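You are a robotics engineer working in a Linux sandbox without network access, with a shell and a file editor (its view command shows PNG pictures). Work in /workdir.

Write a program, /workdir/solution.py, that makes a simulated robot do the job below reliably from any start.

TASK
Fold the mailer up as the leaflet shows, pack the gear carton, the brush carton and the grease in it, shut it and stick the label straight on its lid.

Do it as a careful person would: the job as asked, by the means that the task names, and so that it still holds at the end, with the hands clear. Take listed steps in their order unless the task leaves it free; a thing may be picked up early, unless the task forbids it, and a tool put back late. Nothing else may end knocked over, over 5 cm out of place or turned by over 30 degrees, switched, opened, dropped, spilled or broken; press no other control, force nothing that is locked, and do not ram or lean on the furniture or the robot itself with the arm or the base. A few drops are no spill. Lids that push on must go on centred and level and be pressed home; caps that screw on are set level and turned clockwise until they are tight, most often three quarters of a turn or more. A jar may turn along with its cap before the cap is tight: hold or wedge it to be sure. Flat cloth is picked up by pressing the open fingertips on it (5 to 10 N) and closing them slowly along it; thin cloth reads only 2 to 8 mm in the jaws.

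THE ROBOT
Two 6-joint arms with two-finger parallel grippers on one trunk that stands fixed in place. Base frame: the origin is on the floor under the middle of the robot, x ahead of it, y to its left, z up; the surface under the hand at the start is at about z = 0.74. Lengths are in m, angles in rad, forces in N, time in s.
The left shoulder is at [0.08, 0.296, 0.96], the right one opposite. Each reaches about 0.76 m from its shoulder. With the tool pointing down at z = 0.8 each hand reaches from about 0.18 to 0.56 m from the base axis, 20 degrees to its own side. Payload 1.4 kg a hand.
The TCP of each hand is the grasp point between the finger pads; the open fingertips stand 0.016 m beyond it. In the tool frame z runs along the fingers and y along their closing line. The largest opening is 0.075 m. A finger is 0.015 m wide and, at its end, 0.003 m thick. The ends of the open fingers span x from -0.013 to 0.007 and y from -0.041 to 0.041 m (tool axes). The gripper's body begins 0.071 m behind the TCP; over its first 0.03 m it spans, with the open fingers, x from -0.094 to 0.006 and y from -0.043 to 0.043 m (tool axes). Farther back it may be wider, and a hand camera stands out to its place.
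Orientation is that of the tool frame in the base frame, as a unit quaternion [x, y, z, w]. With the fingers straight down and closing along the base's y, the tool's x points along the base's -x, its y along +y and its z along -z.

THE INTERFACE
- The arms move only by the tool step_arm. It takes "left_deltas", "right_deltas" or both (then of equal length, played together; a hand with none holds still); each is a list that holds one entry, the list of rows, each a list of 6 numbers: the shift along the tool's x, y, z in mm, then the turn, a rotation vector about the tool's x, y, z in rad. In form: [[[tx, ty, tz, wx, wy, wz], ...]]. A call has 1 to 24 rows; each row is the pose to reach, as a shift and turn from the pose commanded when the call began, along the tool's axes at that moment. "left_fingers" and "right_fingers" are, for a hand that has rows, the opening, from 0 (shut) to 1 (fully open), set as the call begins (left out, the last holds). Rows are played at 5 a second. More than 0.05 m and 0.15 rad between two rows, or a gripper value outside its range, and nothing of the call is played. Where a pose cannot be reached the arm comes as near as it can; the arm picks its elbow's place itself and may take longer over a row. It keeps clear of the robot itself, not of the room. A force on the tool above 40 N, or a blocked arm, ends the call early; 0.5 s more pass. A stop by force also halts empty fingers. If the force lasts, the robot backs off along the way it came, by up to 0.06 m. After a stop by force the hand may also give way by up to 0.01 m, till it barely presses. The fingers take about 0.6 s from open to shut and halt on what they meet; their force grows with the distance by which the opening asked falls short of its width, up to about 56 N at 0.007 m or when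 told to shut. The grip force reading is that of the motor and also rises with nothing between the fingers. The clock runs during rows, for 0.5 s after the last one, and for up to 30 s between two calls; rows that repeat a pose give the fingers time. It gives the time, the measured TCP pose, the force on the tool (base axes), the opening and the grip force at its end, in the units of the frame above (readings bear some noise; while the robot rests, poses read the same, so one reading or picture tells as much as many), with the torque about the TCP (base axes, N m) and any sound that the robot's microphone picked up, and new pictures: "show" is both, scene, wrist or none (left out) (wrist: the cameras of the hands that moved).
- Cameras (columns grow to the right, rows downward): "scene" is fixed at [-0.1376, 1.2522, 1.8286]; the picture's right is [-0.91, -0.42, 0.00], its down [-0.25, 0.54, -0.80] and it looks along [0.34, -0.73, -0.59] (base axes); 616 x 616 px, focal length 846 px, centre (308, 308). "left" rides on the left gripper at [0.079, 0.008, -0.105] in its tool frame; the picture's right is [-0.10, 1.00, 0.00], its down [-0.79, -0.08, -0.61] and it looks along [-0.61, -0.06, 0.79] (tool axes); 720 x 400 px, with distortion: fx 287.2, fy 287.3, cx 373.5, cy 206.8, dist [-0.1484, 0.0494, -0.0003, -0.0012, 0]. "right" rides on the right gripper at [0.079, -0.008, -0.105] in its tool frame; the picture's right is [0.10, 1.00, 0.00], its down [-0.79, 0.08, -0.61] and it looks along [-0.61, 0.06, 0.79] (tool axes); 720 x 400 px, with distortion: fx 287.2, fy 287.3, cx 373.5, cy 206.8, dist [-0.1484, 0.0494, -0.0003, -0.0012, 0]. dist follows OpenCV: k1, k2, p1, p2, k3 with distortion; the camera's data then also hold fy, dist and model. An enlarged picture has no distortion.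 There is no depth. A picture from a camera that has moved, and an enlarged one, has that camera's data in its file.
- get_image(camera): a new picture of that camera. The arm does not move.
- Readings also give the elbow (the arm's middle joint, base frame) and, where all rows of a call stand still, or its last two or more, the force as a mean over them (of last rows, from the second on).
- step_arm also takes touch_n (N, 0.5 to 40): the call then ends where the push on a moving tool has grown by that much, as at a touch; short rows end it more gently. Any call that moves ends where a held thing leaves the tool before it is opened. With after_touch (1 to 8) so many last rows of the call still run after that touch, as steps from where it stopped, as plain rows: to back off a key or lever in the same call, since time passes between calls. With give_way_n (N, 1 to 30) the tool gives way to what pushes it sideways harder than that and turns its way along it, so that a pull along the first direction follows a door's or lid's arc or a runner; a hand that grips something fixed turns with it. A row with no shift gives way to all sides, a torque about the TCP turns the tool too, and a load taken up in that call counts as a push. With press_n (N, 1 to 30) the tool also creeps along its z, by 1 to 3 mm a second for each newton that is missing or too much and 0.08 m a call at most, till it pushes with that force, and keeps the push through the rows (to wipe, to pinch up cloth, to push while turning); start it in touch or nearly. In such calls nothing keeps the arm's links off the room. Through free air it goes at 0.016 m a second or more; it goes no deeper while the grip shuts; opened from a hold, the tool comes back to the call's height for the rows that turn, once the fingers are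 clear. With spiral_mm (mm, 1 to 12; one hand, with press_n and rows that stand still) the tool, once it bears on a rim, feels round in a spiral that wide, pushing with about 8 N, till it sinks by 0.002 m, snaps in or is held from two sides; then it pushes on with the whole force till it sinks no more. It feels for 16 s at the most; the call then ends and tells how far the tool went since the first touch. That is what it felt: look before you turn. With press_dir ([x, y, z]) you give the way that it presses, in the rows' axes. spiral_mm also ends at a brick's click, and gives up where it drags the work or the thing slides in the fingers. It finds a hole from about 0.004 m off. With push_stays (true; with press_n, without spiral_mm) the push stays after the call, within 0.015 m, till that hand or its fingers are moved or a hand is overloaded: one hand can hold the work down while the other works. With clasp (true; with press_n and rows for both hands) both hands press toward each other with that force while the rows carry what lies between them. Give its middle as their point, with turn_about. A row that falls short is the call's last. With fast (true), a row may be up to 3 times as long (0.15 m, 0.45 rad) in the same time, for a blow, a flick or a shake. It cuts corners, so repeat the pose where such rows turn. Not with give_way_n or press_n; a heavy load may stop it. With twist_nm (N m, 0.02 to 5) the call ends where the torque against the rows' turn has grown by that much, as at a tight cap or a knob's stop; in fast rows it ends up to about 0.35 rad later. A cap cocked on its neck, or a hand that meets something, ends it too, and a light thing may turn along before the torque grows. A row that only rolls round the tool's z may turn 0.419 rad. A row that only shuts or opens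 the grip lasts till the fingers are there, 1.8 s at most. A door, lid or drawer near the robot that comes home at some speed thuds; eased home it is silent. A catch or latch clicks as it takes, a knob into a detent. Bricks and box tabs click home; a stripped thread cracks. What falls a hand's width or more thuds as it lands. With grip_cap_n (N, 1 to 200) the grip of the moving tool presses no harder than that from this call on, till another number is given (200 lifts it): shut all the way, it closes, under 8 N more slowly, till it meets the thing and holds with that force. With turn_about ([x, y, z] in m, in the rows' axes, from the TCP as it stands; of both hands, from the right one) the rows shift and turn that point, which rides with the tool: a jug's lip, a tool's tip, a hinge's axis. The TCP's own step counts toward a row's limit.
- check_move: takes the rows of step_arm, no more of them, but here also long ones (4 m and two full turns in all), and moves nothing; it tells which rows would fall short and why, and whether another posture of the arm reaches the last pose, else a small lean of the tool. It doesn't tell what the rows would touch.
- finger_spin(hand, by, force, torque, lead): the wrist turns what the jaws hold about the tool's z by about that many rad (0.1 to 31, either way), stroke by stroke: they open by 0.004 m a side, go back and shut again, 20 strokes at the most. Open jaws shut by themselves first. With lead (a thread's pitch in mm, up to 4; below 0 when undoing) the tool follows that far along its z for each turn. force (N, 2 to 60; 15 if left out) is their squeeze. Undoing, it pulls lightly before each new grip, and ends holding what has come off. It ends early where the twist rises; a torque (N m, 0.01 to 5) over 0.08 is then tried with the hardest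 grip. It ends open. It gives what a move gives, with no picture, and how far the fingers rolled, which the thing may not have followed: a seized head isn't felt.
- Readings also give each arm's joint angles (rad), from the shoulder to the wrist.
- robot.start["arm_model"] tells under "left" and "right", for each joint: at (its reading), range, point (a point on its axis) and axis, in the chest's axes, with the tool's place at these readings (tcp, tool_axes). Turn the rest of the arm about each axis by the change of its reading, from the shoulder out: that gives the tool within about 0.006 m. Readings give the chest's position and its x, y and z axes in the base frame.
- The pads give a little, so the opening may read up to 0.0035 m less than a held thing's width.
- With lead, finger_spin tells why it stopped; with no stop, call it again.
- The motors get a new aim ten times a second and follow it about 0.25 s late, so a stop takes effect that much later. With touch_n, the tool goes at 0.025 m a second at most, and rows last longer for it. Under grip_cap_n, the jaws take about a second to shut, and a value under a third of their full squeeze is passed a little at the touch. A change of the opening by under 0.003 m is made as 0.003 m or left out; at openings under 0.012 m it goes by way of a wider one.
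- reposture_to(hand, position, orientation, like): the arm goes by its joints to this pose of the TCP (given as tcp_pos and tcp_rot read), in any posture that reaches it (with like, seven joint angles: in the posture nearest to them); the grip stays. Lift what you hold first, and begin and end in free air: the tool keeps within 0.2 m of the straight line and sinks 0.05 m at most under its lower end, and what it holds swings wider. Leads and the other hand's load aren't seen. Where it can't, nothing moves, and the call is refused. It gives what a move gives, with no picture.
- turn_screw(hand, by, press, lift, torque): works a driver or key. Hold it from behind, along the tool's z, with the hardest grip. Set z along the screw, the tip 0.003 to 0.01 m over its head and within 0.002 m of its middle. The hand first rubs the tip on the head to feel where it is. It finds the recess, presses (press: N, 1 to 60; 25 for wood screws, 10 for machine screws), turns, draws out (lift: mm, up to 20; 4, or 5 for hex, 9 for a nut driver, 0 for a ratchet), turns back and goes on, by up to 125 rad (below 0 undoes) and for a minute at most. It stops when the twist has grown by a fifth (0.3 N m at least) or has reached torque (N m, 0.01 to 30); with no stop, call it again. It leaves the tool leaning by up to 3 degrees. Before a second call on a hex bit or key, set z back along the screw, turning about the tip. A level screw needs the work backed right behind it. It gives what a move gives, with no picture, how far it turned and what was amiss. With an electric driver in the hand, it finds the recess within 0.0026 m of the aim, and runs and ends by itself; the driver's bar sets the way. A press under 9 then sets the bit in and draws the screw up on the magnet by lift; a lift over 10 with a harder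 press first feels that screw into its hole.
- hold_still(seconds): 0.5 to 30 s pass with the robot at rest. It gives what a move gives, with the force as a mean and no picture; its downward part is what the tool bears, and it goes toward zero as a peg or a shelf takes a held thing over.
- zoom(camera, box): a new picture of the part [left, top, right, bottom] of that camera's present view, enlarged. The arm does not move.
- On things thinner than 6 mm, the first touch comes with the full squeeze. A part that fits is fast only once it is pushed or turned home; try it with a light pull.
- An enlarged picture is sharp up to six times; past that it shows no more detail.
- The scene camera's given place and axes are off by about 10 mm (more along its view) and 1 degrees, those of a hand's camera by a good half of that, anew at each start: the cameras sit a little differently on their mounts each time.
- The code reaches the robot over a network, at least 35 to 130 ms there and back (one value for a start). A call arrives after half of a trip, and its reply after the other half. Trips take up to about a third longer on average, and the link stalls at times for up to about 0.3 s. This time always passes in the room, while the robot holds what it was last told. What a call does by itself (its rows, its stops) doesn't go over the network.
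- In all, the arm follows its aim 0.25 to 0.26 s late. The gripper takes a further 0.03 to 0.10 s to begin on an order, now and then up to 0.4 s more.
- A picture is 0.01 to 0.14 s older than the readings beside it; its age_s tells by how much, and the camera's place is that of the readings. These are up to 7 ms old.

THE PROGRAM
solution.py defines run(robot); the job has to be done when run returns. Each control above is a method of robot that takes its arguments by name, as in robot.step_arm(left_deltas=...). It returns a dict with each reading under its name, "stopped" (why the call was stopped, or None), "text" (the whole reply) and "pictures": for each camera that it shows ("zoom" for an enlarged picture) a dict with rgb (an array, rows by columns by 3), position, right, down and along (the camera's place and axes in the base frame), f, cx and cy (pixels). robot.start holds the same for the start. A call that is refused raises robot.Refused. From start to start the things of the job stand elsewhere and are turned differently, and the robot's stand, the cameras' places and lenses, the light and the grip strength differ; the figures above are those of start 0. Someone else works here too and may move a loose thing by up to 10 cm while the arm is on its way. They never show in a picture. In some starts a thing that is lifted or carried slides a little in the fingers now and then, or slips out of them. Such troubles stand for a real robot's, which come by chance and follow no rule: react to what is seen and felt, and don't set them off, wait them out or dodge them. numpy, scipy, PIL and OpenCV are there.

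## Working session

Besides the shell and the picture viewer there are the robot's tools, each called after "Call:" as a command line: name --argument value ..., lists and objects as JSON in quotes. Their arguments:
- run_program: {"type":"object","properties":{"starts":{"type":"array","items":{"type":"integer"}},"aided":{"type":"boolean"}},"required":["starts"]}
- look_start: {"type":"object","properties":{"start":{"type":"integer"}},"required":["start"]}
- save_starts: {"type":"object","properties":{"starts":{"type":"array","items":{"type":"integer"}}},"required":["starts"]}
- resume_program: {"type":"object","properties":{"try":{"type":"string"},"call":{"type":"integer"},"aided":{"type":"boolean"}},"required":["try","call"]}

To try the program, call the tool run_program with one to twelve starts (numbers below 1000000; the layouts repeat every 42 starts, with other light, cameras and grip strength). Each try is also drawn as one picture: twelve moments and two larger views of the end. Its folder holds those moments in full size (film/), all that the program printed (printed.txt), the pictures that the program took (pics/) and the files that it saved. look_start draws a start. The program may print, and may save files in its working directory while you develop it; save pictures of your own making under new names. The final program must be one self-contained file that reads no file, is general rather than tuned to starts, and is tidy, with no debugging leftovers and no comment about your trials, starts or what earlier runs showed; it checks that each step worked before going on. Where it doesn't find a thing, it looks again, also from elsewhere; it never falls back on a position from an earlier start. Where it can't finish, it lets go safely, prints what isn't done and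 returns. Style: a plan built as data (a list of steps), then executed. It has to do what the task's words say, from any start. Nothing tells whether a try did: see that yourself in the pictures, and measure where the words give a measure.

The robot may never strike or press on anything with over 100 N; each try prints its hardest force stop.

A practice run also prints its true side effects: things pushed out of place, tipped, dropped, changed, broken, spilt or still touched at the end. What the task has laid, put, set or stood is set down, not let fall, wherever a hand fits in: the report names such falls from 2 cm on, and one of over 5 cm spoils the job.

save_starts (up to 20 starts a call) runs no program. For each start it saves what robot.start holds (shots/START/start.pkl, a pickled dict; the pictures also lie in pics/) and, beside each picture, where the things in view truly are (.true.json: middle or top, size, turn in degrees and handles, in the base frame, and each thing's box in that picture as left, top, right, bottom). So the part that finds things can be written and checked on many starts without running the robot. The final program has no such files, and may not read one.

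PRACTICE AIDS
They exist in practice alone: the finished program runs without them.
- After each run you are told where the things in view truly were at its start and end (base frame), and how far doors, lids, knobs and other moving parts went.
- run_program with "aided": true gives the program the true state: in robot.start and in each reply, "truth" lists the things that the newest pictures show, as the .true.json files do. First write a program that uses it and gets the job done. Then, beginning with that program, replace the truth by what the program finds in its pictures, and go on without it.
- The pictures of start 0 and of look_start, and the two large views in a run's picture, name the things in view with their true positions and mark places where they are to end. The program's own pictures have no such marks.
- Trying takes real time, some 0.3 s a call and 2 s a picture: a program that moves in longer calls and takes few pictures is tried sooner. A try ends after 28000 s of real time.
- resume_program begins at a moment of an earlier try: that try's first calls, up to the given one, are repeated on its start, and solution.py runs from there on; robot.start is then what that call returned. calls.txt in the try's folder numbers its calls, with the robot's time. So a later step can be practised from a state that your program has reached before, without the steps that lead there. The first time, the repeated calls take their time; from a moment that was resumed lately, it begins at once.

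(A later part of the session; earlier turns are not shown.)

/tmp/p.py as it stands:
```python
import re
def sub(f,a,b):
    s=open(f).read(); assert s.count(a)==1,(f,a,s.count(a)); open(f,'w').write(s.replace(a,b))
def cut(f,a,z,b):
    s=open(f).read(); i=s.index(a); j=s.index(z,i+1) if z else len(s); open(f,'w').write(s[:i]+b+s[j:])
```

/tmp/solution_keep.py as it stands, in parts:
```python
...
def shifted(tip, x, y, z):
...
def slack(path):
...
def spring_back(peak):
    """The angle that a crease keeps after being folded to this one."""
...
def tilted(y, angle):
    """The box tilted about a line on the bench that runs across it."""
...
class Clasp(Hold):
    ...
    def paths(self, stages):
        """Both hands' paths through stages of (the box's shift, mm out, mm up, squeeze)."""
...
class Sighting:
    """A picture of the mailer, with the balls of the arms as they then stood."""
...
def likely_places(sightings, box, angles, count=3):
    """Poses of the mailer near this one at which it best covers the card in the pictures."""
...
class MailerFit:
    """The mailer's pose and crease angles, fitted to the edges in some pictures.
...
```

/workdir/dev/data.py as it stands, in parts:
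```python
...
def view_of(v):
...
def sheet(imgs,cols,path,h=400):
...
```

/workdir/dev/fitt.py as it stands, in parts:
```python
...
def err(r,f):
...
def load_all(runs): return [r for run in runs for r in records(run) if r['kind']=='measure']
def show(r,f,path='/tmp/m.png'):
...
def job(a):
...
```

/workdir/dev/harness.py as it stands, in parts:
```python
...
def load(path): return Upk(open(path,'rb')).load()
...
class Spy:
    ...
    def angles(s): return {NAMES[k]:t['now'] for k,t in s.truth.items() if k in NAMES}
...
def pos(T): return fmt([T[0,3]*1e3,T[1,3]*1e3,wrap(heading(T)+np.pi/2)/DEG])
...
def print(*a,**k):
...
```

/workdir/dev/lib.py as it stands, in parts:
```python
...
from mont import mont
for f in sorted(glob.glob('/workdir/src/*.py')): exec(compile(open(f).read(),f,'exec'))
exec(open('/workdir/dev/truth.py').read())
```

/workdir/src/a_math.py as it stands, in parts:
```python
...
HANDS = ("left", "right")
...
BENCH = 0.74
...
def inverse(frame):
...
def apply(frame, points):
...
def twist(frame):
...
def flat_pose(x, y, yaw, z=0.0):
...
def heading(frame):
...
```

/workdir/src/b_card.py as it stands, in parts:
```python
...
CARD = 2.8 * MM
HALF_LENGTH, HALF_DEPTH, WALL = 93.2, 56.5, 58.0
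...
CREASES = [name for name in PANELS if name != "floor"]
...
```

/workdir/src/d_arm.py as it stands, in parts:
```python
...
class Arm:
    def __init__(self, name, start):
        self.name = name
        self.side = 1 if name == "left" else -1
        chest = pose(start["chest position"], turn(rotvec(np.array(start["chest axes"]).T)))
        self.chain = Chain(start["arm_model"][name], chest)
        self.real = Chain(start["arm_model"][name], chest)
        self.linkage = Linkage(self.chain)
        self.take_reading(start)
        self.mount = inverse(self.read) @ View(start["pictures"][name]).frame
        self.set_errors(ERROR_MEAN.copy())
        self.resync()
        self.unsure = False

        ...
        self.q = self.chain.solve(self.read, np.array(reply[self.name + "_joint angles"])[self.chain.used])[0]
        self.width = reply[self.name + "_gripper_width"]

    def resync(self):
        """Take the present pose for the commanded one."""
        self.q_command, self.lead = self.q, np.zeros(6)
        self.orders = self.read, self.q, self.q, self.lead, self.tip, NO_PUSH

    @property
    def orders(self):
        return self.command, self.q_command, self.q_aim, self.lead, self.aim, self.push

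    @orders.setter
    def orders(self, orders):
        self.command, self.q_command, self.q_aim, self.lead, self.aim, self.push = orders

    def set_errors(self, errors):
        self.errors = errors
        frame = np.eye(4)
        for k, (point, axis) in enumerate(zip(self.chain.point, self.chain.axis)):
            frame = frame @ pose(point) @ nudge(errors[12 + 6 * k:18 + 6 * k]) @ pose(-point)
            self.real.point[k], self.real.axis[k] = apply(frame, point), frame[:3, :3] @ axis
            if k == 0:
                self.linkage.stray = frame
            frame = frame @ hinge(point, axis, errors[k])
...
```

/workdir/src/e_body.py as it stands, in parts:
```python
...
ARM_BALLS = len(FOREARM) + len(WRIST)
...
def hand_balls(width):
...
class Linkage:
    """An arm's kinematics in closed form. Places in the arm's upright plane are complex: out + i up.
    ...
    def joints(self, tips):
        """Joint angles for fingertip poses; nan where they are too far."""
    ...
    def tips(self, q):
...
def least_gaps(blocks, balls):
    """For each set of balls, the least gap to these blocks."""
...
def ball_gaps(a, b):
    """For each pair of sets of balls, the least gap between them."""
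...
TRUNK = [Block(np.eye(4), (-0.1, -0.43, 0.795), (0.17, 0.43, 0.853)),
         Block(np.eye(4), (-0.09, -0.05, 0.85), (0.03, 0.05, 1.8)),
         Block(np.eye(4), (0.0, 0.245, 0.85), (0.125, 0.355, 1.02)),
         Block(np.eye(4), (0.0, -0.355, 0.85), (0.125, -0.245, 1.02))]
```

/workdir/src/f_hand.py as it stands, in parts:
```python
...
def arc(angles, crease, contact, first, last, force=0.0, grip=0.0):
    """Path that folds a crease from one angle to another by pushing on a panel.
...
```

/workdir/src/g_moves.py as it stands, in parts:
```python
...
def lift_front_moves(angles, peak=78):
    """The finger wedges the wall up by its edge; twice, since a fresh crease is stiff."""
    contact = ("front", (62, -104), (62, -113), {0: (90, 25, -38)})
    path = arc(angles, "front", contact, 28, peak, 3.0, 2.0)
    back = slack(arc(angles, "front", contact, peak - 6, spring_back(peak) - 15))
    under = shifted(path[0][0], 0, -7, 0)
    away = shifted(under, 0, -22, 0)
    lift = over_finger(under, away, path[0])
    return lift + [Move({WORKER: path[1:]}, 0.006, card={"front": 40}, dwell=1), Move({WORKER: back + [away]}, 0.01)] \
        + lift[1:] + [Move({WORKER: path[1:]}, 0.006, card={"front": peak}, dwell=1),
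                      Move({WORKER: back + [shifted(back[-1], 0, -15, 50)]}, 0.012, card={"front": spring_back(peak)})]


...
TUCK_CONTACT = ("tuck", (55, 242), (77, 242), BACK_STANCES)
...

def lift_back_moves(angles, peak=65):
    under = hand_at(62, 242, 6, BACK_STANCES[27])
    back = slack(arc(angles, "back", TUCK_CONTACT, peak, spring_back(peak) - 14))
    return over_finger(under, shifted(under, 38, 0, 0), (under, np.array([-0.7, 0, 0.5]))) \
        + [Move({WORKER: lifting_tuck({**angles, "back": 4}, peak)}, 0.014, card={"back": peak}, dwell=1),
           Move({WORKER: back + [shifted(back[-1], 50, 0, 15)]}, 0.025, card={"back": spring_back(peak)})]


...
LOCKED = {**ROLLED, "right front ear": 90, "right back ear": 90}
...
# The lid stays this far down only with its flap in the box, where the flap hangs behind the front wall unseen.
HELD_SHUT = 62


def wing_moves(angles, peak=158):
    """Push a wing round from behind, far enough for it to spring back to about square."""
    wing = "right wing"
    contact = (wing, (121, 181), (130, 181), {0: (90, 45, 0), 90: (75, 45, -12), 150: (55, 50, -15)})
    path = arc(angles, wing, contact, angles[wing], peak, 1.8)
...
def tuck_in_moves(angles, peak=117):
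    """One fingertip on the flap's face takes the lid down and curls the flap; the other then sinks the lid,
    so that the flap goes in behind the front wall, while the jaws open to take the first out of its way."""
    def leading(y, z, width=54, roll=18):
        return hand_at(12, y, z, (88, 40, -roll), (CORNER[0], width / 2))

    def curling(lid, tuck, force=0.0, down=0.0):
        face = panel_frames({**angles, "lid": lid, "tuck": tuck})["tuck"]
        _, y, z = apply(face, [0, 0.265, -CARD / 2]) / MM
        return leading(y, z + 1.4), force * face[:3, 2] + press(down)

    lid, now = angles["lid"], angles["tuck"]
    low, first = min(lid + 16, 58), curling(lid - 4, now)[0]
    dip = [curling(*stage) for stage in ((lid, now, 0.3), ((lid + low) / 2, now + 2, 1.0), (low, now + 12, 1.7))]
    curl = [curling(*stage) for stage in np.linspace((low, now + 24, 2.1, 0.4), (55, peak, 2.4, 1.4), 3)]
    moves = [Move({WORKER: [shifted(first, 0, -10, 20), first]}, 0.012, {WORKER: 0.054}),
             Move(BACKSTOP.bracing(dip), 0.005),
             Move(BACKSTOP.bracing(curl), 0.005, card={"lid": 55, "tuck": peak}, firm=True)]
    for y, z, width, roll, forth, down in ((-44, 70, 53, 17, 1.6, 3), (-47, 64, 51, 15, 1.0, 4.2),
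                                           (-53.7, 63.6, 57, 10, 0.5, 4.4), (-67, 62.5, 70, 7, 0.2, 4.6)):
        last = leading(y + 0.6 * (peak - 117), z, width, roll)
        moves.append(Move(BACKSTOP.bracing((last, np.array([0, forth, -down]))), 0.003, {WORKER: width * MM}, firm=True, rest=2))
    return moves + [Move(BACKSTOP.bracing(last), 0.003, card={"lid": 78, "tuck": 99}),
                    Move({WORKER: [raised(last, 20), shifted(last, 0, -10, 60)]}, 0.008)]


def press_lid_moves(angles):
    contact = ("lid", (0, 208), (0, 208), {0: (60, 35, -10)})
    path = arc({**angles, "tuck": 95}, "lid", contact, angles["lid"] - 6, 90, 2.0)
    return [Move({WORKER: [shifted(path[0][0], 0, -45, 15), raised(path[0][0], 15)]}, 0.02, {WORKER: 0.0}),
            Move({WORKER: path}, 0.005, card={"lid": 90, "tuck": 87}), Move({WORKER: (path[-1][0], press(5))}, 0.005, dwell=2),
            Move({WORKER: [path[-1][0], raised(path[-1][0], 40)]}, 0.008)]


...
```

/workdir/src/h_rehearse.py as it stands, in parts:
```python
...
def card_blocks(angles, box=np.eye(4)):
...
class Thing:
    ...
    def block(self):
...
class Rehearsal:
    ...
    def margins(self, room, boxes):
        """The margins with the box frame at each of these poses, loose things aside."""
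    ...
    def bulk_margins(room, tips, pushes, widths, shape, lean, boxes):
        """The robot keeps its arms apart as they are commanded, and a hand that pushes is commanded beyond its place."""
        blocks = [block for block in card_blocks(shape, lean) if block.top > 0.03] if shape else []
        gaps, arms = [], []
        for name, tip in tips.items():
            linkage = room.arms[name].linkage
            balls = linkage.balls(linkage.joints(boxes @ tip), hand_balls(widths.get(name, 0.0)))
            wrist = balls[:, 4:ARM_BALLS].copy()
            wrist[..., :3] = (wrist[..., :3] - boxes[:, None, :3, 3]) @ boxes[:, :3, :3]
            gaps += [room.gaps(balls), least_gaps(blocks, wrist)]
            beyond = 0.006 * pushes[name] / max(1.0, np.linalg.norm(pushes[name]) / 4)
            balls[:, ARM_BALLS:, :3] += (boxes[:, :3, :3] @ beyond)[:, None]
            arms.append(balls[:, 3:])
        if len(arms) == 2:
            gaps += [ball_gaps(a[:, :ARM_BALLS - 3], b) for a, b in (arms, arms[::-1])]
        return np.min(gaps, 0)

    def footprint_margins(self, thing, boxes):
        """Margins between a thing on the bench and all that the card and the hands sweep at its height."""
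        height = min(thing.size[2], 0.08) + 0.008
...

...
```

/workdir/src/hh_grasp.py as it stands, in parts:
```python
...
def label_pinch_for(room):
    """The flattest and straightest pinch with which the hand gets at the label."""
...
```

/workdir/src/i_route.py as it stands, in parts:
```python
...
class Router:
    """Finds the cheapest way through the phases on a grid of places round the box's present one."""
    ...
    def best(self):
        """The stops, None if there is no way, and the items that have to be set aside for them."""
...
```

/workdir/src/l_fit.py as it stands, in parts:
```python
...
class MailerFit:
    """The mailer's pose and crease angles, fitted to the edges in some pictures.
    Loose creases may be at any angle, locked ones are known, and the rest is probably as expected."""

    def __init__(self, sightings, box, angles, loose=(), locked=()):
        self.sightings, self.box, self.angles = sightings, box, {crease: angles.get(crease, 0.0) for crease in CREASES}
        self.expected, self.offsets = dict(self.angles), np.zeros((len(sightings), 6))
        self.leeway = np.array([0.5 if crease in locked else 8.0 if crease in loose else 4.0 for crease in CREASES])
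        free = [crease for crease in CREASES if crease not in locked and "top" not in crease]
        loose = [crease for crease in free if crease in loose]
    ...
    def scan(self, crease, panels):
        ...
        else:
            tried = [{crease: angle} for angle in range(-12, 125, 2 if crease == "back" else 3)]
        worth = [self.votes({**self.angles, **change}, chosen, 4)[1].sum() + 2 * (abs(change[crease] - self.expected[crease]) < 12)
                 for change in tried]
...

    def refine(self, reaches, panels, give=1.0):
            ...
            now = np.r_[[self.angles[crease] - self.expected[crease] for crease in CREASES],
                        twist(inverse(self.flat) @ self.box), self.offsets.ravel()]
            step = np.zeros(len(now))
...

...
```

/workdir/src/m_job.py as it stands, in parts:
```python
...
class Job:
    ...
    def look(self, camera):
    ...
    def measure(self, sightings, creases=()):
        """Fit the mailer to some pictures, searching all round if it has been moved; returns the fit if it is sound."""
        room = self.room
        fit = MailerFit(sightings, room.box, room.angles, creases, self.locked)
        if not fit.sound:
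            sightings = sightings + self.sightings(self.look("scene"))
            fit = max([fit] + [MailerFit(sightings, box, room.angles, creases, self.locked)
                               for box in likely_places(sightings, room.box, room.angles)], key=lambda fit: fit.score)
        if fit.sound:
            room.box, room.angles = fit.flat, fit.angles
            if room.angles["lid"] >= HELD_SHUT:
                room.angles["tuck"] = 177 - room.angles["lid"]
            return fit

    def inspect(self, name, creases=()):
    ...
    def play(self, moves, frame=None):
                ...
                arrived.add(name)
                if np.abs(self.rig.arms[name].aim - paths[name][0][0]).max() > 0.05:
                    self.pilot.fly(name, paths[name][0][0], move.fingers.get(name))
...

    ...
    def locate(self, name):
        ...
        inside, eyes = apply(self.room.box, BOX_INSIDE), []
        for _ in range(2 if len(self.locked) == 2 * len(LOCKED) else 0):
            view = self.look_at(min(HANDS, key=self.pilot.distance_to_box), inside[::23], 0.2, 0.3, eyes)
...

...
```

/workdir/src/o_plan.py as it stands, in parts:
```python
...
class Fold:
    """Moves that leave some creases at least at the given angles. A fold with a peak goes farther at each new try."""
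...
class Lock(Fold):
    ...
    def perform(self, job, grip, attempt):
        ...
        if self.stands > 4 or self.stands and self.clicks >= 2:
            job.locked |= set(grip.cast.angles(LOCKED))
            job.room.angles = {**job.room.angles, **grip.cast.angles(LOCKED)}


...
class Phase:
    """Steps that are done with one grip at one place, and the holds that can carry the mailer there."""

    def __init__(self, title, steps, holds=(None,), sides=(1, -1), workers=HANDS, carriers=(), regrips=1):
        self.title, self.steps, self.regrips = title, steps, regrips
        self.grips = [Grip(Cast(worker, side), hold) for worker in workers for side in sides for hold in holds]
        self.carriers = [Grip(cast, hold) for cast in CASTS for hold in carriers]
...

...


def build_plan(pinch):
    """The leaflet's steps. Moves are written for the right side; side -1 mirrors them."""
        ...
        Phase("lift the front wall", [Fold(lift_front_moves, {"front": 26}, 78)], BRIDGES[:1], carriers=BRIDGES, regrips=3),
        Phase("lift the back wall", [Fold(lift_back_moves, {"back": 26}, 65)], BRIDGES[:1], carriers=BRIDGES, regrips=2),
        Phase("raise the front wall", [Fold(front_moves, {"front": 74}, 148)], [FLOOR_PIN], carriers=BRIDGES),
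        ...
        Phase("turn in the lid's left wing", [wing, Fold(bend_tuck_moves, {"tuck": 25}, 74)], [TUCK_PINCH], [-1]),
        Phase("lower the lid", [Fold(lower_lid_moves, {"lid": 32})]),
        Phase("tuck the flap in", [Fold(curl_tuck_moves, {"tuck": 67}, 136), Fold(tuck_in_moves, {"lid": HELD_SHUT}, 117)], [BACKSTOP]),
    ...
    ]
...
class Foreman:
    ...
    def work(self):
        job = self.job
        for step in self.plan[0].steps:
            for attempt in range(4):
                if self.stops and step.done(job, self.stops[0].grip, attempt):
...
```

```bash
cd /workdir; grep -n '^##\|^!!!!\|try [1-9]\|Setback' runs/090_start36/log.txt | head -40; tail -30 runs/090_start36/log.txt | cut -c1-260
```

```text
7:## lift the front wall | call 67 t 135 pics 29 cpu 13 real 158
64:## lift the back wall | call 117 t 267 pics 38 cpu 64 real 568
88:## raise the front wall | call 153 t 342 pics 46 cpu 69 real 665
100:!!!! Setback at 'raise the front wall': the right hand fell short of its path
122:  do front_moves  R+1 Pin try 1 201
130:## raise the back wall | call 216 t 452 pics 58 cpu 77 real 786
151:!!!! Setback at 'raise the back wall': the mailer can't be made out
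156:!!!! Setback at 'raise the back wall': the mailer can't be made out
161:!!!! Setback at 'raise the back wall': the mailer can't be made out
166:!!!! Setback at 'raise the back wall': the mailer can't be made out
167:!!!! Stopped because the mailer can't be made out. Not done: raise the back wall, turn in the right ears, turn in the left ears, roll and lock the left wall, roll and lock the right wall, pack the three items, turn in the lid's right wing, turn in the lid's left wing, lower the lid, tuck the flap in, press the lid home, stick the label on.
168:## end call 290 t 681 pics 102 cpu 234 real 1177
  carry to [344 167 14] 227
     . 228 R [-11 -27 36] m[-0 3 1] F[0 0 0] w2.6 back=25 box[-37.2 44.9 -22.6]
     . 229 R [53 -60 36] m[-1 3 1] F[1 -0 -7] w2.6  box[0.5 -4.3 1.1]
   measure [231, 232, 233] [340 165 15] moved[0.8 -4.2 1.2] 0.7s sc 188 ag 0.86 err[0.4 0.2 -0.1] 
  take L-1 Pin 233
     . 234 R [51 -57 36] m[-1 3 1] F[1 -0 1] w2.6  box[-0.3 0.2 -0.2]
     . 235 R [51 -57 35] m[-1 3 2] F[1 -0 1] w27.5 front=85 box[-0.3 2.9 -0.2] tilt 15
     . 236 R [52 -56 115] m[-2 2 2] F[0 -0 1] w27.5 front=78 box[-0.4 -1.9 -3.0] tilt 25
   measure [238, 239] [340 165 15] moved[0.0 0.0 -0.0] 10.4s UNSOUND err[0.2 3.3 3.0] front=90(78)
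   measure [242, 243] [340 165 15] moved[0.0 0.0 -0.0] 10.4s UNSOUND err[0.3 3.3 3.0] front=90(78)
   measure [246, 247] [340 165 15] moved[0.0 0.0 -0.0] 7.3s UNSOUND err[0.3 1.9 3.0] front=90(78)
   measure [250, 251] [340 165 15] moved[0.0 0.0 -0.0] 11.0s UNSOUND err[0.3 3.3 3.0] front=90(78)
!!!! Setback at 'raise the back wall': the mailer can't be made out
  let go 252
   measure [254, 255] [340 165 15] moved[0.0 0.0 -0.0] 10.8s UNSOUND err[0.2 3.3 3.0] front=90(78) back=26(25)
   measure [258, 259] [340 165 15] moved[0.0 0.0 -0.0] 11.1s UNSOUND err[0.2 3.3 3.0] front=90(78) back=26(25)
   measure [262, 263] [340 165 15] moved[0.0 0.0 -0.0] 13.1s UNSOUND err[0.3 1.9 3.0] front=90(78) back=26(25)
!!!! Setback at 'raise the back wall': the mailer can't be made out
  let go 264
   measure [267, 268] [340 165 15] moved[0.0 0.0 -0.0] 12.5s UNSOUND err[0.2 3.3 3.0] front=90(78) back=26(25)
   measure [271, 272] [340 165 15] moved[0.0 0.0 -0.0] 10.0s UNSOUND err[0.3 3.3 3.0] front=90(78) back=26(25)
   measure [275, 276] [340 165 15] moved[0.0 0.0 -0.0] 10.3s UNSOUND err[0.4 3.2 3.0] front=90(78) back=26(25)
!!!! Setback at 'raise the back wall': the mailer can't be made out
  let go 277
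   measure [280, 281] [340 165 15] moved[0.0 0.0 -0.0] 11.9s UNSOUND err[0.4 3.2 3.0] front=90(78) back=26(25)
   measure [284, 285] [340 165 15] moved[0.0 0.0 -0.0] 14.6s UNSOUND err[0.3 3.3 3.0] front=90(78) back=26(25)
   measure [288, 289] [340 165 15] moved[0.0 0.0 -0.0] 15.7s UNSOUND err[0.3 1.9 3.0] front=90(78) back=26(25)
!!!! Setback at 'raise the back wall': the mailer can't be made out
!!!! Stopped because the mailer can't be made out. Not done: raise the back wall, turn in the right ears, turn in the left ears, roll and lock the left wall, roll and lock the right wall, pack the three items, turn in the lid's right wing, turn in the lid's le
## end call 290 t 681 pics 102 cpu 234 real 1177
```

```bash
cd /workdir; cat > /tmp/e1.py <<'EOF'
exec(open('/tmp/p.py').read())
G,O,M,L,H,D=('src/'+n+'.py' for n in('g_moves','o_plan','m_job','l_fit','h_rehearse','d_arm'))
sub(G,'def lift_back_moves(angles, peak=65):','def lift_back_moves(angles, peak=75):\n    """The wall is lifted so far that the lid\'s weight can\'t rock the blank back."""')
sub(G,'0.025, card={"back": spring_back(peak)})]','0.025, card={"back": spring_back(peak - 10)})]')
sub(G,'shifted(back[-1], 0, -15, 50)]}, 0.012, card={"front": spring_back(peak)})]','shifted(back[-1], 0, -15, 50)]}, 0.012, card={"front": spring_back(peak - 14)})]')
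sub(G,'back = slack(arc(angles, "back", TUCK_CONTACT, peak, spring_back(peak) - 14))','back = slack(arc(angles, "back", TUCK_CONTACT, peak, spring_back(peak) - 18))')
sub(O,'{"back": 26}, 65)','{"back": 31}, 75)')
sub(G,'''contact, angles["lid"] - 6, 90, 2.0)''','''contact, min(angles["lid"], 68) - 6, 90, 2.0)''')
sub(G,'card={"lid": 90, "tuck": 87})','card={"lid": 90})')
sub(G,'HELD_SHUT = 62\n','HELD_SHUT = 62\nWINGS_IN = {"left wing": 90, "right wing": 90}\n\n\ndef lid_angles(lid):\n    return {"lid": lid, **({"tuck": 177 - lid} if lid >= HELD_SHUT else {})}\n')
sub(G,'card={"lid": 78, "tuck": 99})','card=lid_angles(78))')
sub(M,'if np.abs(self.rig.arms[name].aim - paths[name][0][0]).max() > 0.05:','if self.rig.arms[name].unsure or np.abs(self.rig.arms[name].aim - paths[name][0][0]).max() > 0.05:')
sub(M,'''        fit = MailerFit(sightings, room.box, room.angles, creases, self.locked)
        if not fit.sound:
''','''        fit = MailerFit(sightings, room.box, room.angles, creases, self.locked)
        if not fit.sound and 15 < room.angles["back"] < 50:
            fit = MailerFit(sightings, room.box, room.angles, creases, self.locked, rocked=True)
        if not fit.sound:
''')
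sub(M,'''            room.box, room.angles = fit.flat, fit.angles
            if room.angles["lid"] >= HELD_SHUT:
                room.angles["tuck"] = 177 - room.angles["lid"]
            return fit
''','''            room.box, room.angles = fit.flat, {**fit.angles, **lid_angles(fit.angles["lid"])}
            return fit

    def lock(self, angles):
        """From now on these creases are known to stay at these angles."""
        self.locked |= set(angles)
        self.room.angles = {**self.room.angles, **angles}
''')
sub(M,'len(self.locked) == 2 * len(LOCKED)','len(self.locked) >= 2 * len(LOCKED)')
sub(O,'''            job.locked |= set(grip.cast.angles(LOCKED))
            job.room.angles = {**job.room.angles, **grip.cast.angles(LOCKED)}
''','''            job.lock(grip.cast.angles(LOCKED))
''')
sub(O,'''    """Steps that are done with one grip at one place, and the holds that can carry the mailer there."""

    def __init__(self, title, steps, holds=(None,), sides=(1, -1), workers=HANDS, carriers=(), regrips=1):
        self.title, self.steps, self.regrips = title, steps, regrips
''','''    """Steps that are done with one grip at one place, the holds that can carry the mailer there, and the creases
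    that no longer move from then on."""

    def __init__(self, title, steps, holds=(None,), sides=(1, -1), workers=HANDS, carriers=(), regrips=1, locked=None):
        self.title, self.steps, self.regrips, self.locked = title, steps, regrips, locked or {}
''')
sub(O,'[Fold(lower_lid_moves, {"lid": 32})]),','[Fold(lower_lid_moves, {"lid": 32})], locked=WINGS_IN),')
sub(O,'''        job = self.job
        for step in self.plan[0].steps:''','''        job = self.job
        job.lock(self.plan[0].locked)
        for step in self.plan[0].steps:''')
sub(L,'''    Loose creases may be at any angle, locked ones are known, and the rest is probably as expected."""

    def __init__(self, sightings, box, angles, loose=(), locked=()):
        self.sightings, self.box, self.angles = sightings, box, {crease: angles.get(crease, 0.0) for crease in CREASES}
''','''    Loose creases may be at any angle, locked ones are known, and the rest is probably as expected.
    A mailer that has rocked back lies on its lid instead of its floor."""

    def __init__(self, sightings, box, angles, loose=(), locked=(), rocked=False):
        self.sightings, self.angles, self.rocked = sightings, {crease: angles.get(crease, 0.0) for crease in CREASES}, rocked
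        self.box = box @ self.lean
''')
sub(L,'''    @property
    def flat(self):
        return flat_pose(*self.box[:2, 3], heading(self.box), BENCH + CARD / 2)
''','''    @property
    def lean(self):
        return tilted(HALF_DEPTH, -self.angles["back"] * self.rocked)

    @property
    def flat(self):
        box = self.box @ inverse(self.lean)
        return flat_pose(*box[:2, 3], heading(box), BENCH + CARD / 2)
''')
sub(L,'twist(inverse(self.flat) @ self.box)','twist(inverse(self.flat @ self.lean) @ self.box)')
sub(L,'''        else:
            tried = [{crease: angle}''','''        elif crease == "lid":
            tried = [lid_angles(angle) for angle in range(-12, 95, 3)]
        else:
            tried = [{crease: angle}''')
sub(D,'self.linkage = Linkage(self.chain)\n','self.linkage, self.read_linkage = Linkage(self.chain), Linkage(self.chain)\n')
cut(H,'''        """The robot keeps its arms apart''','    def footprint_margins','''        """The robot keeps its arms clear of itself as they are read and commanded, which is not quite where they are;
        a hand that pushes is commanded beyond its place."""
        blocks = [block for block in card_blocks(shape, lean) if block.top > 0.03] if shape else []
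        gaps, real, commanded = [], [], []
        for name, tip in tips.items():
            arm, hand = room.arms[name], hand_balls(widths.get(name, 0.0))
            q = arm.linkage.joints(boxes @ tip)
            balls, read = arm.linkage.balls(q, hand), arm.read_linkage.balls(q - arm.errors[:6], hand)
            wrist = balls[:, 4:ARM_BALLS].copy()
            wrist[..., :3] = (wrist[..., :3] - boxes[:, None, :3, 3]) @ boxes[:, :3, :3]
            beyond = 0.006 * pushes[name] / max(1.0, np.linalg.norm(pushes[name]) / 4)
            read[:, ARM_BALLS:, :3] += (boxes[:, :3, :3] @ beyond)[:, None]
            gaps += [room.gaps(balls), least_gaps(blocks, wrist), least_gaps(TRUNK, read[:, 2:]) - 0.003]
            real.append(balls[:, 3:])
            commanded.append(read[:, 3:])
        if len(tips) == 2:
            gaps += [ball_gaps(a[:, :ARM_BALLS - 3], b) for arms in (real, commanded) for a, b in (arms, arms[::-1])]
        return np.min(gaps, 0)

''')
EOF
python3 /tmp/e1.py
cat > /tmp/f36.py <<'EOF'
exec(open('/workdir/dev/fitt.py').read().split("if __name__")[0])
R=[r for r in load_all(['090_start36']) if r['n']>=238]
ims=[]
for r in R[:8]:
    S=[Sighting(view_of(v),b,d) for v,b,d in zip(r['views'],r['vballs'],r['doubts'])]
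    for s in S: s.balls=s.balls+[0,0,0,0.002]
    for back in (r['angles']['back'],32):
        f=MailerFit(S,r['box'],{**r['angles'],'back':back},r['creases'],set(r['locked']),rocked=True)
        print(r['n'],r['creases'],round(f.score),round(f.agreement,2),f.sound,{k:round(f.angles[k]) for k in('front','back','lid')},err(r,f).round(1),twist(inverse(f.flat@f.lean)@f.box).round(3))
    if len(ims)<4: ims+=show(r,f,None)[:2]
sheet(ims,2,'/tmp/m.png',420)
EOF
python3 /tmp/f36.py
```

```text
239 [] 175 0.97 True {'front': 77, 'back': 25, 'lid': 0} [ 1.2 -5.5  0.1] [-0. -0.  0.  0. -0. -0.]
239 [] 26 0.56 False {'front': 55, 'back': 33, 'lid': 0} [ 1.5 -5.2  0.2] [ 0.  0. -0.  0.  0.  0.]
243 [] 243 0.98 True {'front': 77, 'back': 26, 'lid': -1} [ 0.9 -5.9  0. ] [-0.   -0.   -0.    0.01 -0.   -0.  ]
243 [] -58 0.4 False {'front': 90, 'back': 34, 'lid': 1} [ -0.2 -10.1  -0. ] [-0.   -0.   -0.    0.02 -0.   -0.  ]
247 [] 159 0.88 True {'front': 76, 'back': 28, 'lid': -1} [-1.1 -7.6  0.4] [ 0.   -0.   -0.    0.02  0.    0.  ]
247 [] -9 0.48 False {'front': 71, 'back': 30, 'lid': 0} [-1.3 -4.9  0.7] [ 0.  0. -0. -0.  0.  0.]
251 [] 12 0.53 False {'front': 86, 'back': 34, 'lid': -5} [ -2.2 -13.6   0.1] [-0.   -0.   -0.    0.09 -0.   -0.  ]
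251 [] -10 0.48 False {'front': 37, 'back': 35, 'lid': 0} [-0.2 -7.8  0.2] [-0.   -0.   -0.    0.01 -0.   -0.  ]
255 ['back'] -26 0.44 False {'front': 92, 'back': 16, 'lid': 0} [ 2.5 -1.7  1.6] [ 0.    0.    0.   -0.03  0.    0.  ]
255 ['back'] 94 0.7 True {'front': 76, 'back': 30, 'lid': -1} [ 0.8 -5.9  0. ] [-0.  0. -0.  0. -0. -0.]
259 ['back'] 226 0.98 True {'front': 76, 'back': 27, 'lid': -1} [ 0.3 -6.6  0.3] [-0.   -0.   -0.    0.02 -0.   -0.  ]
259 ['back'] -8 0.48 False {'front': 62, 'back': 32, 'lid': -1} [ 0.3 -6.   0.2] [-0.   -0.   -0.    0.01 -0.   -0.  ]
263 ['back'] 118 0.77 True {'front': 87, 'back': 30, 'lid': -3} [-0.8 -9.8 -0. ] [-0.   -0.   -0.    0.05 -0.   -0.  ]
263 ['back'] -5 0.49 False {'front': 60, 'back': 31, 'lid': -1} [-0.2 -7.4  0. ] [-0.   -0.   -0.    0.01 -0.   -0.  ]
268 ['back'] 96 0.75 True {'front': 76, 'back': 28, 'lid': -1} [-0.6 -5.8 -0.1] [ 0.   -0.   -0.    0.03  0.    0.  ]
268 ['back'] 17 0.54 False {'front': 76, 'back': 32, 'lid': 0} [ 0.1 -5.5  0.1] [ 0.  0. -0.  0.  0.  0.]
```

```bash
cd /workdir; cat > /tmp/e2.py <<'EOF'
exec(open('/tmp/p.py').read())
M='src/m_job.py'
sub(M,'''        room = self.room
        fit = MailerFit(sightings, room.box, room.angles, creases, self.locked)
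        if not fit.sound and 15 < room.angles["back"] < 50:
            fit = MailerFit(sightings, room.box, room.angles, creases, self.locked, rocked=True)
        if not fit.sound:
            sightings = sightings + self.sightings(self.look("scene"))
            fit = max([fit] + [MailerFit(sightings, box, room.angles, creases, self.locked)
                               for box in likely_places(sightings, room.box, room.angles)], key=lambda fit: fit.score)
''','''        room, back, score = self.room, self.room.angles["back"], attrgetter("score")
        fit = MailerFit(sightings, room.box, room.angles, creases, self.locked)
        if not fit.sound:
            sightings = sightings + self.sightings(self.look("scene"))
            fit = max([fit] + [MailerFit(sightings, box, room.angles, creases, self.locked)
                               for box in likely_places(sightings, room.box, room.angles)], key=score)
        if not fit.sound and 15 < back < 50:
            fit = max([MailerFit(sightings, room.box, {**room.angles, "back": back + more}, rocked=True) for more in (-4, 0, 4)], key=score)
''')
EOF
python3 /tmp/e2.py; head -20 src/a_math.py; cat dev/dry.py | head -60
```

```text
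import re
from collections import namedtuple
from contextlib import suppress
from copy import copy
from functools import partial
from itertools import combinations, product

import cv2
import numpy as np
from scipy.ndimage import minimum_filter
from scipy.spatial.transform import Rotation

MM = 1e-3
HANDS = ("left", "right")
UP = np.array([0.0, 0.0, 1.0])
BENCH = 0.74


def other_hand(name):
    return HANDS[1 - HANDS.index(name)]
"""kinematic dry run: python3 dev/dry.py START"""
import os,sys; os.environ['OMP_NUM_THREADS']='1'; os.environ['OPENBLAS_NUM_THREADS']='1'
N=int(sys.argv[1]); os.makedirs(f'/tmp/dry/{N}',exist_ok=True); os.chdir(f'/tmp/dry/{N}')
if os.path.exists('log.txt'): os.remove('log.txt')
exec(open('/workdir/dev/rooms.py').read())
exec(compile(open('/workdir/dev/harness.py').read(),'harness','exec'))
ROOM,BLANK,LABEL=true_room(N)
class Fake:
    class Refused(Exception): pass
    def __init__(s,n):
        s.start=pickle.load(open(f'/workdir/shots/{n}/start.pkl','rb'))
        s.r={k:v for k,v in s.start.items() if k!='pictures'}; s.r['text']=''; s.r['pictures']={}; s.r['stopped']=None
        s.arms={h:Arm(h,s.start) for h in HANDS}; s.T={h:a.read for h,a in s.arms.items()}; s.q={h:a.q for h,a in s.arms.items()}
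    def step_arm(s,**k):
        for h in s.T:
            if h+'_deltas' in k:
                rows=np.array(k[h+'_deltas'][0]); assert len(rows)<=24; T0=s.T[h]
                for d in rows:
                    T=T0@nudge(d*[1e-3,1e-3,1e-3,1,1,1]); e=twist(inverse(s.T[h])@T)
                    assert np.linalg.norm(e[:3])<0.05 and np.linalg.norm(e[3:])<0.15,e
                    s.T[h]=T; s.q[h],m=s.arms[h].chain.solve(T,s.q[h])
                    if m<0.02: say('   joint margin',h,m)
                a=JOB.rig.arms[h]; T=a.chain.forward(a.q_aim)[0]
                s.r[h+'_tcp_pos']=T[:3,3].tolist(); s.r[h+'_tcp_rot']=Rotation.from_matrix(T[:3,:3]).as_quat().tolist(); s.r[h+'_joint angles']=np.insert(a.q_aim,2,0).tolist()
                if h+'_fingers' in k: s.r[h+'_gripper_width']=k[h+'_fingers']*0.075
        s.r['t']+=len(rows)*0.2+0.6
        return dict(s.r)
    def hold_still(s,seconds): s.r['t']+=seconds; return dict(s.r)
    def get_image(s,camera): return dict(text='',pictures={camera:s.start['pictures'][camera]})
    def zoom(s,camera,box): return dict(text='',pictures={'zoom':s.start['pictures'][camera]})
DRY=1
def _get_ready(job):
    global JOB; JOB=job; r=job.room; r.box=BLANK; r.edge,r.leaflet,r.items,r.feeder,r.label=ROOM.edge,ROOM.leaflet,dict(ROOM.items),ROOM.feeder,LABEL
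    for h in HANDS: job.park(h)
Job.notice=lambda j,n,v:not(n=='label' and j.rig.arms[LABELLER].tip[2,3]>0.88 and np.linalg.norm((j.rig.arms[LABELLER].tip-j.room.label)[:2,3])<0.08 and TAKEN)
TAKEN=[]; _tl=Job.play
def play(j,moves,frame=None):
    _tl(j,moves,frame)
    if frame is j.room.label: TAKEN.append(1)
    if any(m.clicks for m in moves): j.rig.clicks+=2
Job.play=play
Job.verify=lambda *a:None; Job.feel=lambda *a:np.eye(4); Job.sightings=lambda j,*v:[]
def cp(job,item): job.look_at(PACKER,apply(job.room.box,BOX_INSIDE[::23]),0.2,0.3); job.packed.add(item)
Job.locate=cp
Stick.seen_on_lid=staticmethod(lambda j:np.eye(4) if TAKEN else None)
if len(sys.argv)>2: exec(sys.argv[2])
run(Fake(N))
```

```bash
cd /workdir; sed -i 's/^from itertools import combinations, product$/&\nfrom operator import attrgetter/' src/a_math.py
cat > /tmp/cmp.py <<'EOF'
import os,sys; os.environ['OMP_NUM_THREADS']='1'; os.environ['OPENBLAS_NUM_THREADS']='1'
import glob,time
SRC=sys.argv[1]
exec(''.join(open(f).read() for f in sorted(glob.glob(SRC+'/*.py'))))
exec(open('/workdir/dev/truth.py').read()); exec(open('/workdir/dev/harness.py').read())
print=_print
for d in sys.argv[2:]:
    f=sorted(glob.glob(d+'/ck_*.pkl'),key=lambda f:int(f.split('ck_')[1][:-4]))
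    if not f: continue
    job=load(f[0])[0]
    for a in job.rig.arms.values(): a.read_linkage=Linkage(a.chain)
    t0=time.time(); plan=build_plan(label_pinch_for(job.room)); stops,aside=Router(job.room,plan).best()
    print(d[-11:],f'{time.time()-t0:.0f}s',aside,None if not stops else ([round(st.rehearsal.margins(job.room,st.box[None])[0]*1e3) for st in stops],sum(len(st.legs) for st in stops)),flush=True)
EOF
(python3 /tmp/cmp.py src runs/090_start{36,60,77,20} runs/088_start{29,23,26,30,41} > /tmp/c1.txt 2>&1 &) ; timeout 570 python3 /tmp/cmp.py old/src_v8 runs/090_start{36,60,77,20} runs/088_start{29,23,26,30,41} > /tmp/c0.txt 2>&1; cat /tmp/c0.txt; echo; cat /tmp/c1.txt
```

```text
090_start36 35s ('grease',) ([20, 19, 19, 22, 23, 19, 23, 20, 24, 38, 34, 53, 31, 45, 12], 10)
090_start60 36s () ([12, 21, 35, 32, 18, 21, 23, 23, 28, 56, 31, 27, 30, 38, 8], 10)
090_start77 40s () ([34, 22, 20, 38, 21, 17, 21, 18, 28, 51, 33, 35, 31, 43, 12], 7)
090_start20 44s ('gear carton', 'brush carton') ([22, 19, 33, 38, 22, 25, 34, 19, 22, 58, 34, 35, 30, 42, 12], 8)
088_start29 40s ('brush carton',) ([19, 23, 23, 23, 11, 19, 19, 25, 27, 26, 33, 27, 31, 39, 12], 8)
088_start23 46s ('gear carton',) ([19, 26, 28, 21, 26, 16, 20, 17, 17, 49, 22, 45, 31, 47, 12], 8)
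088_start26 32s ('gear carton', 'brush carton') ([34, 16, 45, 31, 21, 19, 19, 20, 12, 27, 24, 31, 31, 31, 12], 5)
088_start30 43s ('gear carton',) ([22, 20, 41, 38, 20, 18, 21, 25, 22, 31, 30, 25, 31, 36, 12], 5)
088_start41 36s ('grease',) ([25, 18, 45, 38, 20, 18, 21, 16, 17, 42, 23, 42, 31, 42, 12], 5)

090_start36 41s ('gear carton', 'brush carton', 'grease') None
090_start60 40s () ([10, 23, 21, 32, 17, 21, 22, 23, 28, 56, 31, 27, 31, 36, 4], 10)
090_start77 58s () ([28, 23, 27, 27, 24, 22, 23, 20, 13, 59, 28, 42, 30, 55, 12], 8)
090_start20 44s ('gear carton', 'brush carton') ([29, 23, 21, 21, 23, 22, 22, 22, 22, 44, 22, 47, 31, 54, 12], 10)
088_start29 59s ('brush carton',) ([19, 15, 19, 19, 11, 23, 18, 25, 27, 37, 37, 27, 31, 36, 7], 9)
088_start23 58s ('gear carton',) ([13, 8, 24, 16, 26, 22, 26, 17, 17, 57, 23, 38, 30, 41, 12], 9)
088_start26 38s ('gear carton', 'brush carton') ([25, 1, 22, 22, 20, 22, 22, 20, 28, 27, 24, 31, 24, 31, 12], 8)
```

```bash
cd /workdir; cat /tmp/c1.txt | tail -2; cat > /tmp/cmp2.py <<'EOF'
import os,sys; os.environ['OMP_NUM_THREADS']='1'; os.environ['OPENBLAS_NUM_THREADS']='1'
import glob,time
src=''.join(open(f).read() for f in sorted(glob.glob('/workdir/src/*.py')))
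V=sys.argv[1]
if V=='p65': src=src.replace('{"back": 31}, 75)','{"back": 26}, 65)')
if V=='noread': src=src.replace(', least_gaps(TRUNK, read[:, 2:]) - 0.003','')
exec(src)
exec(open('/workdir/dev/truth.py').read()); exec(open('/workdir/dev/harness.py').read())
print=_print
for d in sys.argv[2:]:
    f=sorted(glob.glob(d+'/ck_*.pkl'),key=lambda f:int(f.split('ck_')[1][:-4]))
    job=load(f[0])[0]
    for a in job.rig.arms.values(): a.read_linkage=Linkage(a.chain)
    t0=time.time(); plan=build_plan(label_pinch_for(job.room)); R=Router(job.room,plan); stops,aside=R.best()
    print(V,d[-11:],f'{time.time()-t0:.0f}s',aside,None if not stops else ([round(st.rehearsal.margins(job.room,st.box[None])[0]*1e3) for st in stops],sum(len(st.legs) for st in stops)),flush=True)
    for ph,(ways,carries) in list(zip(plan,R.layers))[:4]:
        print('  ',ph.title,[(int((m[None]>0).sum()),round(m[None].max()*1e3)) for m in ways.values()],[(int((m[None]>0).sum()),round(m[None][R.start]*1e3)) for m in carries.values()])
    print(pos(job.room.box),[ (apply(a.linkage.stray,[0.19,0,0.85])-[0.19,0,0.85]).round(3) for a in job.rig.arms.values()])
EOF
(python3 /tmp/cmp2.py p65 runs/090_start36 runs/088_start26 > /tmp/c1.txt 2>&1 &) ; python3 /tmp/cmp2.py noread runs/090_start36 runs/088_start26; sleep 15; cat /tmp/c1.txt; sed -n 1,26p runs/090_start36/log.txt | cut -c1-200
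```

```text
088_start23 58s ('gear carton',) ([13, 8, 24, 16, 26, 22, 26, 17, 17, 57, 23, 38, 30, 41, 12], 9)
088_start26 38s ('gear carton', 'brush carton') ([25, 1, 22, 22, 20, 22, 22, 20, 28, 27, 24, 31, 24, 31, 12], 8)
noread 090_start36 63s ('grease',) ([20, 23, 33, 23, 23, 19, 23, 7, 24, 38, 34, 53, 31, 53, 1], 10)
   lift the front wall [(8, 7), (0, 0), (125, 47), (0, 0)] [(982, -64), (1008, -160), (660, 37), (832, 37), (2806, 37), (1057, 37), (2224, -56), (969, -95)]
   lift the back wall [(0, 0), (143, 23), (2, 6), (5, 5)] [(1044, -64), (1050, -160), (675, 37), (838, 37), (2875, 37), (1084, 37), (2285, -56), (1009, -95)]
   raise the front wall [(533, 45), (91, 31), (348, 45), (272, 43)] [(1790, -64), (1793, -160), (1147, 28), (1205, 28), (3490, 28), (1482, 28), (3632, -56), (1859, -95)]
   raise the back wall [(0, 0), (250, 38), (225, 38), (0, 0)] [(2155, -160), (1100, 28), (1717, 28), (2352, -105)]
[324 67 6] [array([-0., -0., -0.]), array([ 0.02, -0.  , -0.  ])]
noread 088_start26 60s ('gear carton', 'brush carton') ([30, 11, 34, 25, 23, 22, 22, 20, 28, 27, 24, 31, 24, 31, 12], 8)
   lift the front wall [(45, 7), (431, 48), (760, 50), (2, 1)] [(2670, -73), (3567, -160), (1876, 50), (2543, 50), (3591, 50), (3540, 50), (3621, -17), (3531, -160)]
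   lift the back wall [(0, 0), (6, 1), (0, 0), (23, 17)] [(2719, -73), (3613, -160), (1878, 50), (2543, 50), (3591, 50), (3554, 50), (3621, -17), (3534, -160)]
   raise the front wall [(94, 40), (668, 45), (804, 45), (84, 33)] [(2741, -73), (3638, -160), (2235, 50), (3128, 50), (3770, 50), (3935, 50), (3770, -17), (3824, -160)]
   raise the back wall [(0, 0), (124, 38), (114, 34), (0, 0)] [(3632, -160), (3040, 60), (3828, 60), (3852, -66)]
[417 42 -3] [array([-0.01, -0.  , -0.  ]), array([ 0.02,  0.01, -0.01])]
p65 090_start36 54s ('gear carton', 'brush carton', 'grease') None
   lift the front wall [(8, 7), (0, 0), (92, 40), (0, 0)] [(919, -64), (930, -160), (572, 37), (784, 37), (2761, 37), (977, 37), (2179, -56), (923, -95)]
   lift the back wall [(0, 0), (202, 28), (64, 19), (0, 0)] [(976, -64), (971, -160), (586, 37), (790, 37), (2830, 37), (1004, 37), (2240, -56), (963, -95)]
   raise the front wall [(436, 45), (62, 26), (203, 43), (226, 41)] [(1532, -64), (1557, -160), (852, 30), (999, 30), (3219, 30), (1252, 30), (3276, -56), (1623, -95)]
   raise the back wall [(0, 0), (188, 38), (34, 23), (0, 0)] [(1872, -160), (912, 30), (1459, 28), (2078, -105)]
[324 67 6] [array([-0., -0., -0.]), array([ 0.02, -0.  , -0.  ])]
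p65 088_start26 61s ('gear cart088_start41 78s ('grease',) ([36, 5, 22, 22, 22, 22, 23, 16, 17, 42, 23, 42, 31, 42, 12], 8)
t the front wall [(45, 7), (431, 48), (622, 50), (2, 1)] [(2670, -73), (3491, -160), (1876, 50), (2487, 50), (3591, 50), (3540, 50), (3621, -17), (3531, -160)]
   lift the back wall [(0, 0), (186, 28), (128, 25), (10, 13)] [(2719, -73), (3536, -160), (1878, 50), (2487, 50), (3591, 50), (3554, 50), (3621, -17), (3534, -160)]
   raise the front wall [(94, 40), (661, 45), (781, 45), (84, 33)] [(2740, -73), (3561, -160), (2131, 50), (2930, 50), (3743, 50), (3859, 50), (3757, -17), (3773, -160)]
   raise the back wall [(0, 0), (121, 38), (54, 34), (0, 0)] [(3529, -160), (2768, 60), (3719, 60), (3761, -66)]
[417 42 -3] [array([-0.01, -0.  , -0.  ]), array([ 0.02,  0.01, -0.01])]
   notice gear carton 67 [563 363 106] 
   notice brush carton 67 [395 462 -92] 
   notice grease 67 [436 293 96] 
   notice label 67 [463 -143 -24] 
gauge [1.3 6.4 0.0]
edge 0.2 leaflet [739 133 96] [0.15 0.44 0.3 ] pinch Pinch(cast=Cast(worker='right', side=1), slope=40, skew=0)
## lift the front wall | call 67 t 135 pics 29 cpu 13 real 158
  set aside grease 67
     . 69 L [-214 137 76] m[1 -1 0] F[0 0 -0] w74.0  box[-0.0 0.1 0.3]
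   notice grease 70 [436 292 96] [-0.7 -2.3 -19.5]
     . 71 L [-212 136 41] m[0 -0 0] F[0 0 -0] w74.0  box[-0.0 0.1 0.3]
     . 72 L [-212 136 7] m[-0 -0 -1] F[0 0 -1] w74.0  box[-0.0 0.1 0.3]
     . 73 L [-212 134 5] m[-0 1 1] F[0 -0 1] w41.0  box[-0.0 0.1 0.3]
     . 74 L [-212 135 41] m[0 0 0] F[0 0 -0] w41.0  box[-0.0 0.1 0.3]
     . 76 L [-383 253 21] m[-0 1 1] F[-0 0 0] w41.0  box[-0.2 -0.0 0.1]
     . 77 L [-383 250 7] m[-0 4 -0] F[-0 1 -2] w41.0  box[-0.2 -0.0 0.1]
     . 78 L [-383 253 7] m[0 1 -0] F[-0 -0 -0] w50.0  box[-0.2 -0.0 0.1]
     . 79 L [-383 252 65] m[-0 1 1] F[-0 -0 1] w50.0  box[-0.2 -0.0 0.1]
  put at [535 475 90]
   route 46.8s from [324 67 6]
        lift the front wall            R+1 Bridge [304 147 59] 20 ['R+1 Bridge 8']
        lift the back wall             L-1 Bridge [324 107 36] 19 ['R+1 Bridge 4']
        raise the front wall           R+1 Pin [324 107 36] 19 
        raise the back wall            L-1 Pin [344 167 14] 22 ['L-1 WallPinch 4']
        turn in the right ears         R+1 WallPinch [344 187 -1] 23 ['R+1 WallPinch 3']
        turn in the left ears          L-1 WallPinch [424 147 36] 19 ['L-1 WallPinch 6']
```

```bash
cd /workdir; for d in runs/090_start*; do echo $d $(awk '/^## lift the back/,/^## raise the front/' $d/log.txt | grep -o ' \(back\|lid\|tuck\)=[-0-9()]*' | tr -d '\n'); done; grep -l "tilt 2[0-9]" runs/08[5-9]*/log.txt runs/090*/log.txt | head -0; for d in runs/08[0-9]_start* runs/090_start*; do t=$(awk '/^## raise the front/,/^## turn in the right ears/' $d/log.txt 2>/dev/null| grep -o 'tilt [0-9]*' | sort -k2 -n | tail -1); [ -n "$t" ] && echo -n "${d#runs/}:$t; "; done; echo; grep -l "^## turn in the right ears" runs/08*/log.txt runs/090*/log.txt | wc -l
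```

```text
runs/090_start20 lid=3 back=4 lid=11 back=64 back=28 lid=1 back=28(28)
runs/090_start36 back=-0 lid=3 back=4 back=62 lid=11 back=27 lid=1 back=28(27)
runs/090_start58 lid=3 back=4 back=61 lid=11 back=27 lid=1 back=28(27)
runs/090_start60 lid=3 back=5 lid=11 back=62 back=27 lid=1 back=28(27)
runs/090_start61 lid=3 back=4 lid=11 back=62 back=28 lid=1 back=28(28)
runs/090_start64 lid=3 back=4 back=62 lid=11 back=27 lid=1 back=27(27)
runs/090_start66 lid=3 back=4 back=62 lid=10 back=27 lid=1 back=28(27)
runs/090_start69 lid=3 back=4 back=61 lid=11 back=27 lid=1 back=28(27)
runs/090_start70 lid=3 back=4 back=62 lid=11 back=27 lid=1 back=28(27)
runs/090_start73 back=0 lid=3 back=4 lid=10 back=63 back=28 lid=1 back=28(28)
runs/090_start75 lid=4 back=5 lid=10 back=62 back=27 lid=1 back=28(27)
runs/090_start77 lid=3 back=4 back=63 lid=11 back=28 lid=1 back=28(28)
088_start1:tilt 2; 088_start10:tilt 2; 088_start15:tilt 2; 088_start20:tilt 3; 088_start21:tilt 3; 088_start23:tilt 2; 088_start26:tilt 3; 088_start29:tilt 3; 088_start30:tilt 3; 088_start36:tilt 2; 088_start41:tilt 3; 088_start7:tilt 3; 090_start20:tilt 3; 090_start36:tilt 25; 090_start58:tilt 3; 090_start60:tilt 3; 090_start61:tilt 3; 090_start64:tilt 2; 090_start66:tilt 2; 090_start69:tilt 3; 090_start70:tilt 3; 090_start73:tilt 2; 090_start75:tilt 3; 090_start77:tilt 3; 
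23
```

```bash
cd /workdir; cat > /tmp/cmp3.py <<'EOF'
import os,sys; os.environ['OMP_NUM_THREADS']='1'; os.environ['OPENBLAS_NUM_THREADS']='1'
import glob,time
exec(''.join(open(f).read() for f in sorted(glob.glob('/workdir/src/*.py'))))
exec(open('/workdir/dev/truth.py').read()); exec(open('/workdir/dev/harness.py').read())
print=_print
def first(d):
    f=sorted(glob.glob(d+'/ck_*.pkl'),key=lambda f:int(f.split('ck_')[1][:-4])); job=load(f[0])[0]
    for a in job.rig.arms.values(): a.read_linkage=Linkage(a.chain)
    return job
if __name__=='__main__':
  for d in sys.argv[1:]:
    job=first(d)
    t0=time.time(); plan=build_plan(label_pinch_for(job.room)); R=Router(job.room,plan); stops,aside=R.best()
    print(d[-11:],f'{time.time()-t0:.0f}s',aside,None if not stops else ([round(st.rehearsal.margins(job.room,st.box[None])[0]*1e3) for st in stops],sum(len(st.legs) for st in stops)),flush=True)
    for ph,(ways,carries) in list(zip(plan,R.layers)):
        print('  ',ph.title,[(int((m[None]>0).sum()),round(m[None].max()*1e3)) for m in ways.values()],[int((m[None]>0).sum()) for m in carries.values()])
EOF
python3 /tmp/cmp3.py runs/090_start36
```

```text
090_start36 45s ('gear carton', 'brush carton', 'grease') None
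   lift the front wall [(8, 7), (0, 0), (92, 40), (0, 0)] [919, 930, 572, 784, 2761, 977, 2179, 923]
   lift the back wall [(0, 0), (129, 23), (2, 6), (0, 0)] [976, 971, 586, 790, 2830, 1004, 2240, 963]
   raise the front wall [(449, 45), (77, 31), (255, 44), (246, 43)] [1642, 1652, 1032, 1105, 3438, 1402, 3578, 1791]
   raise the back wall [(0, 0), (199, 38), (155, 31), (0, 0)] [2012, 991, 1591, 2270]
   turn in the right ears [(0, 0), (178, 27)] [2099, 1714, 2541, 2796]
   turn in the left ears [(141, 19), (0, 0)] [2193, 1736, 2601, 2830]
   roll and lock the left wall [(274, 39), (0, 0)] [2193, 1737, 2602, 2831]
   roll and lock the right wall [(0, 0), (13, 7)] [2280, 2074, 2637, 4315]
   pack the three items [(3163, 42), (2549, 42)] [2865, 2440, 3912, 4341]
   turn in the lid's right wing [(266, 41), (492, 61)] [2865, 2440, 3912, 4341]
   turn in the lid's left wing [(361, 54), (9, 12)] []
   lower the lid [(2715, 84), (2477, 84), (1676, 84), (1786, 84)] []
   tuck the flap in [(71, 13), (566, 39), (1238, 46), (19, 8)] []
   press the lid home [(4116, 111), (3964, 111), (2663, 111), (2840, 111)] []
   stick the label on [(45, 5)] [0, 880, 880, 0]
```

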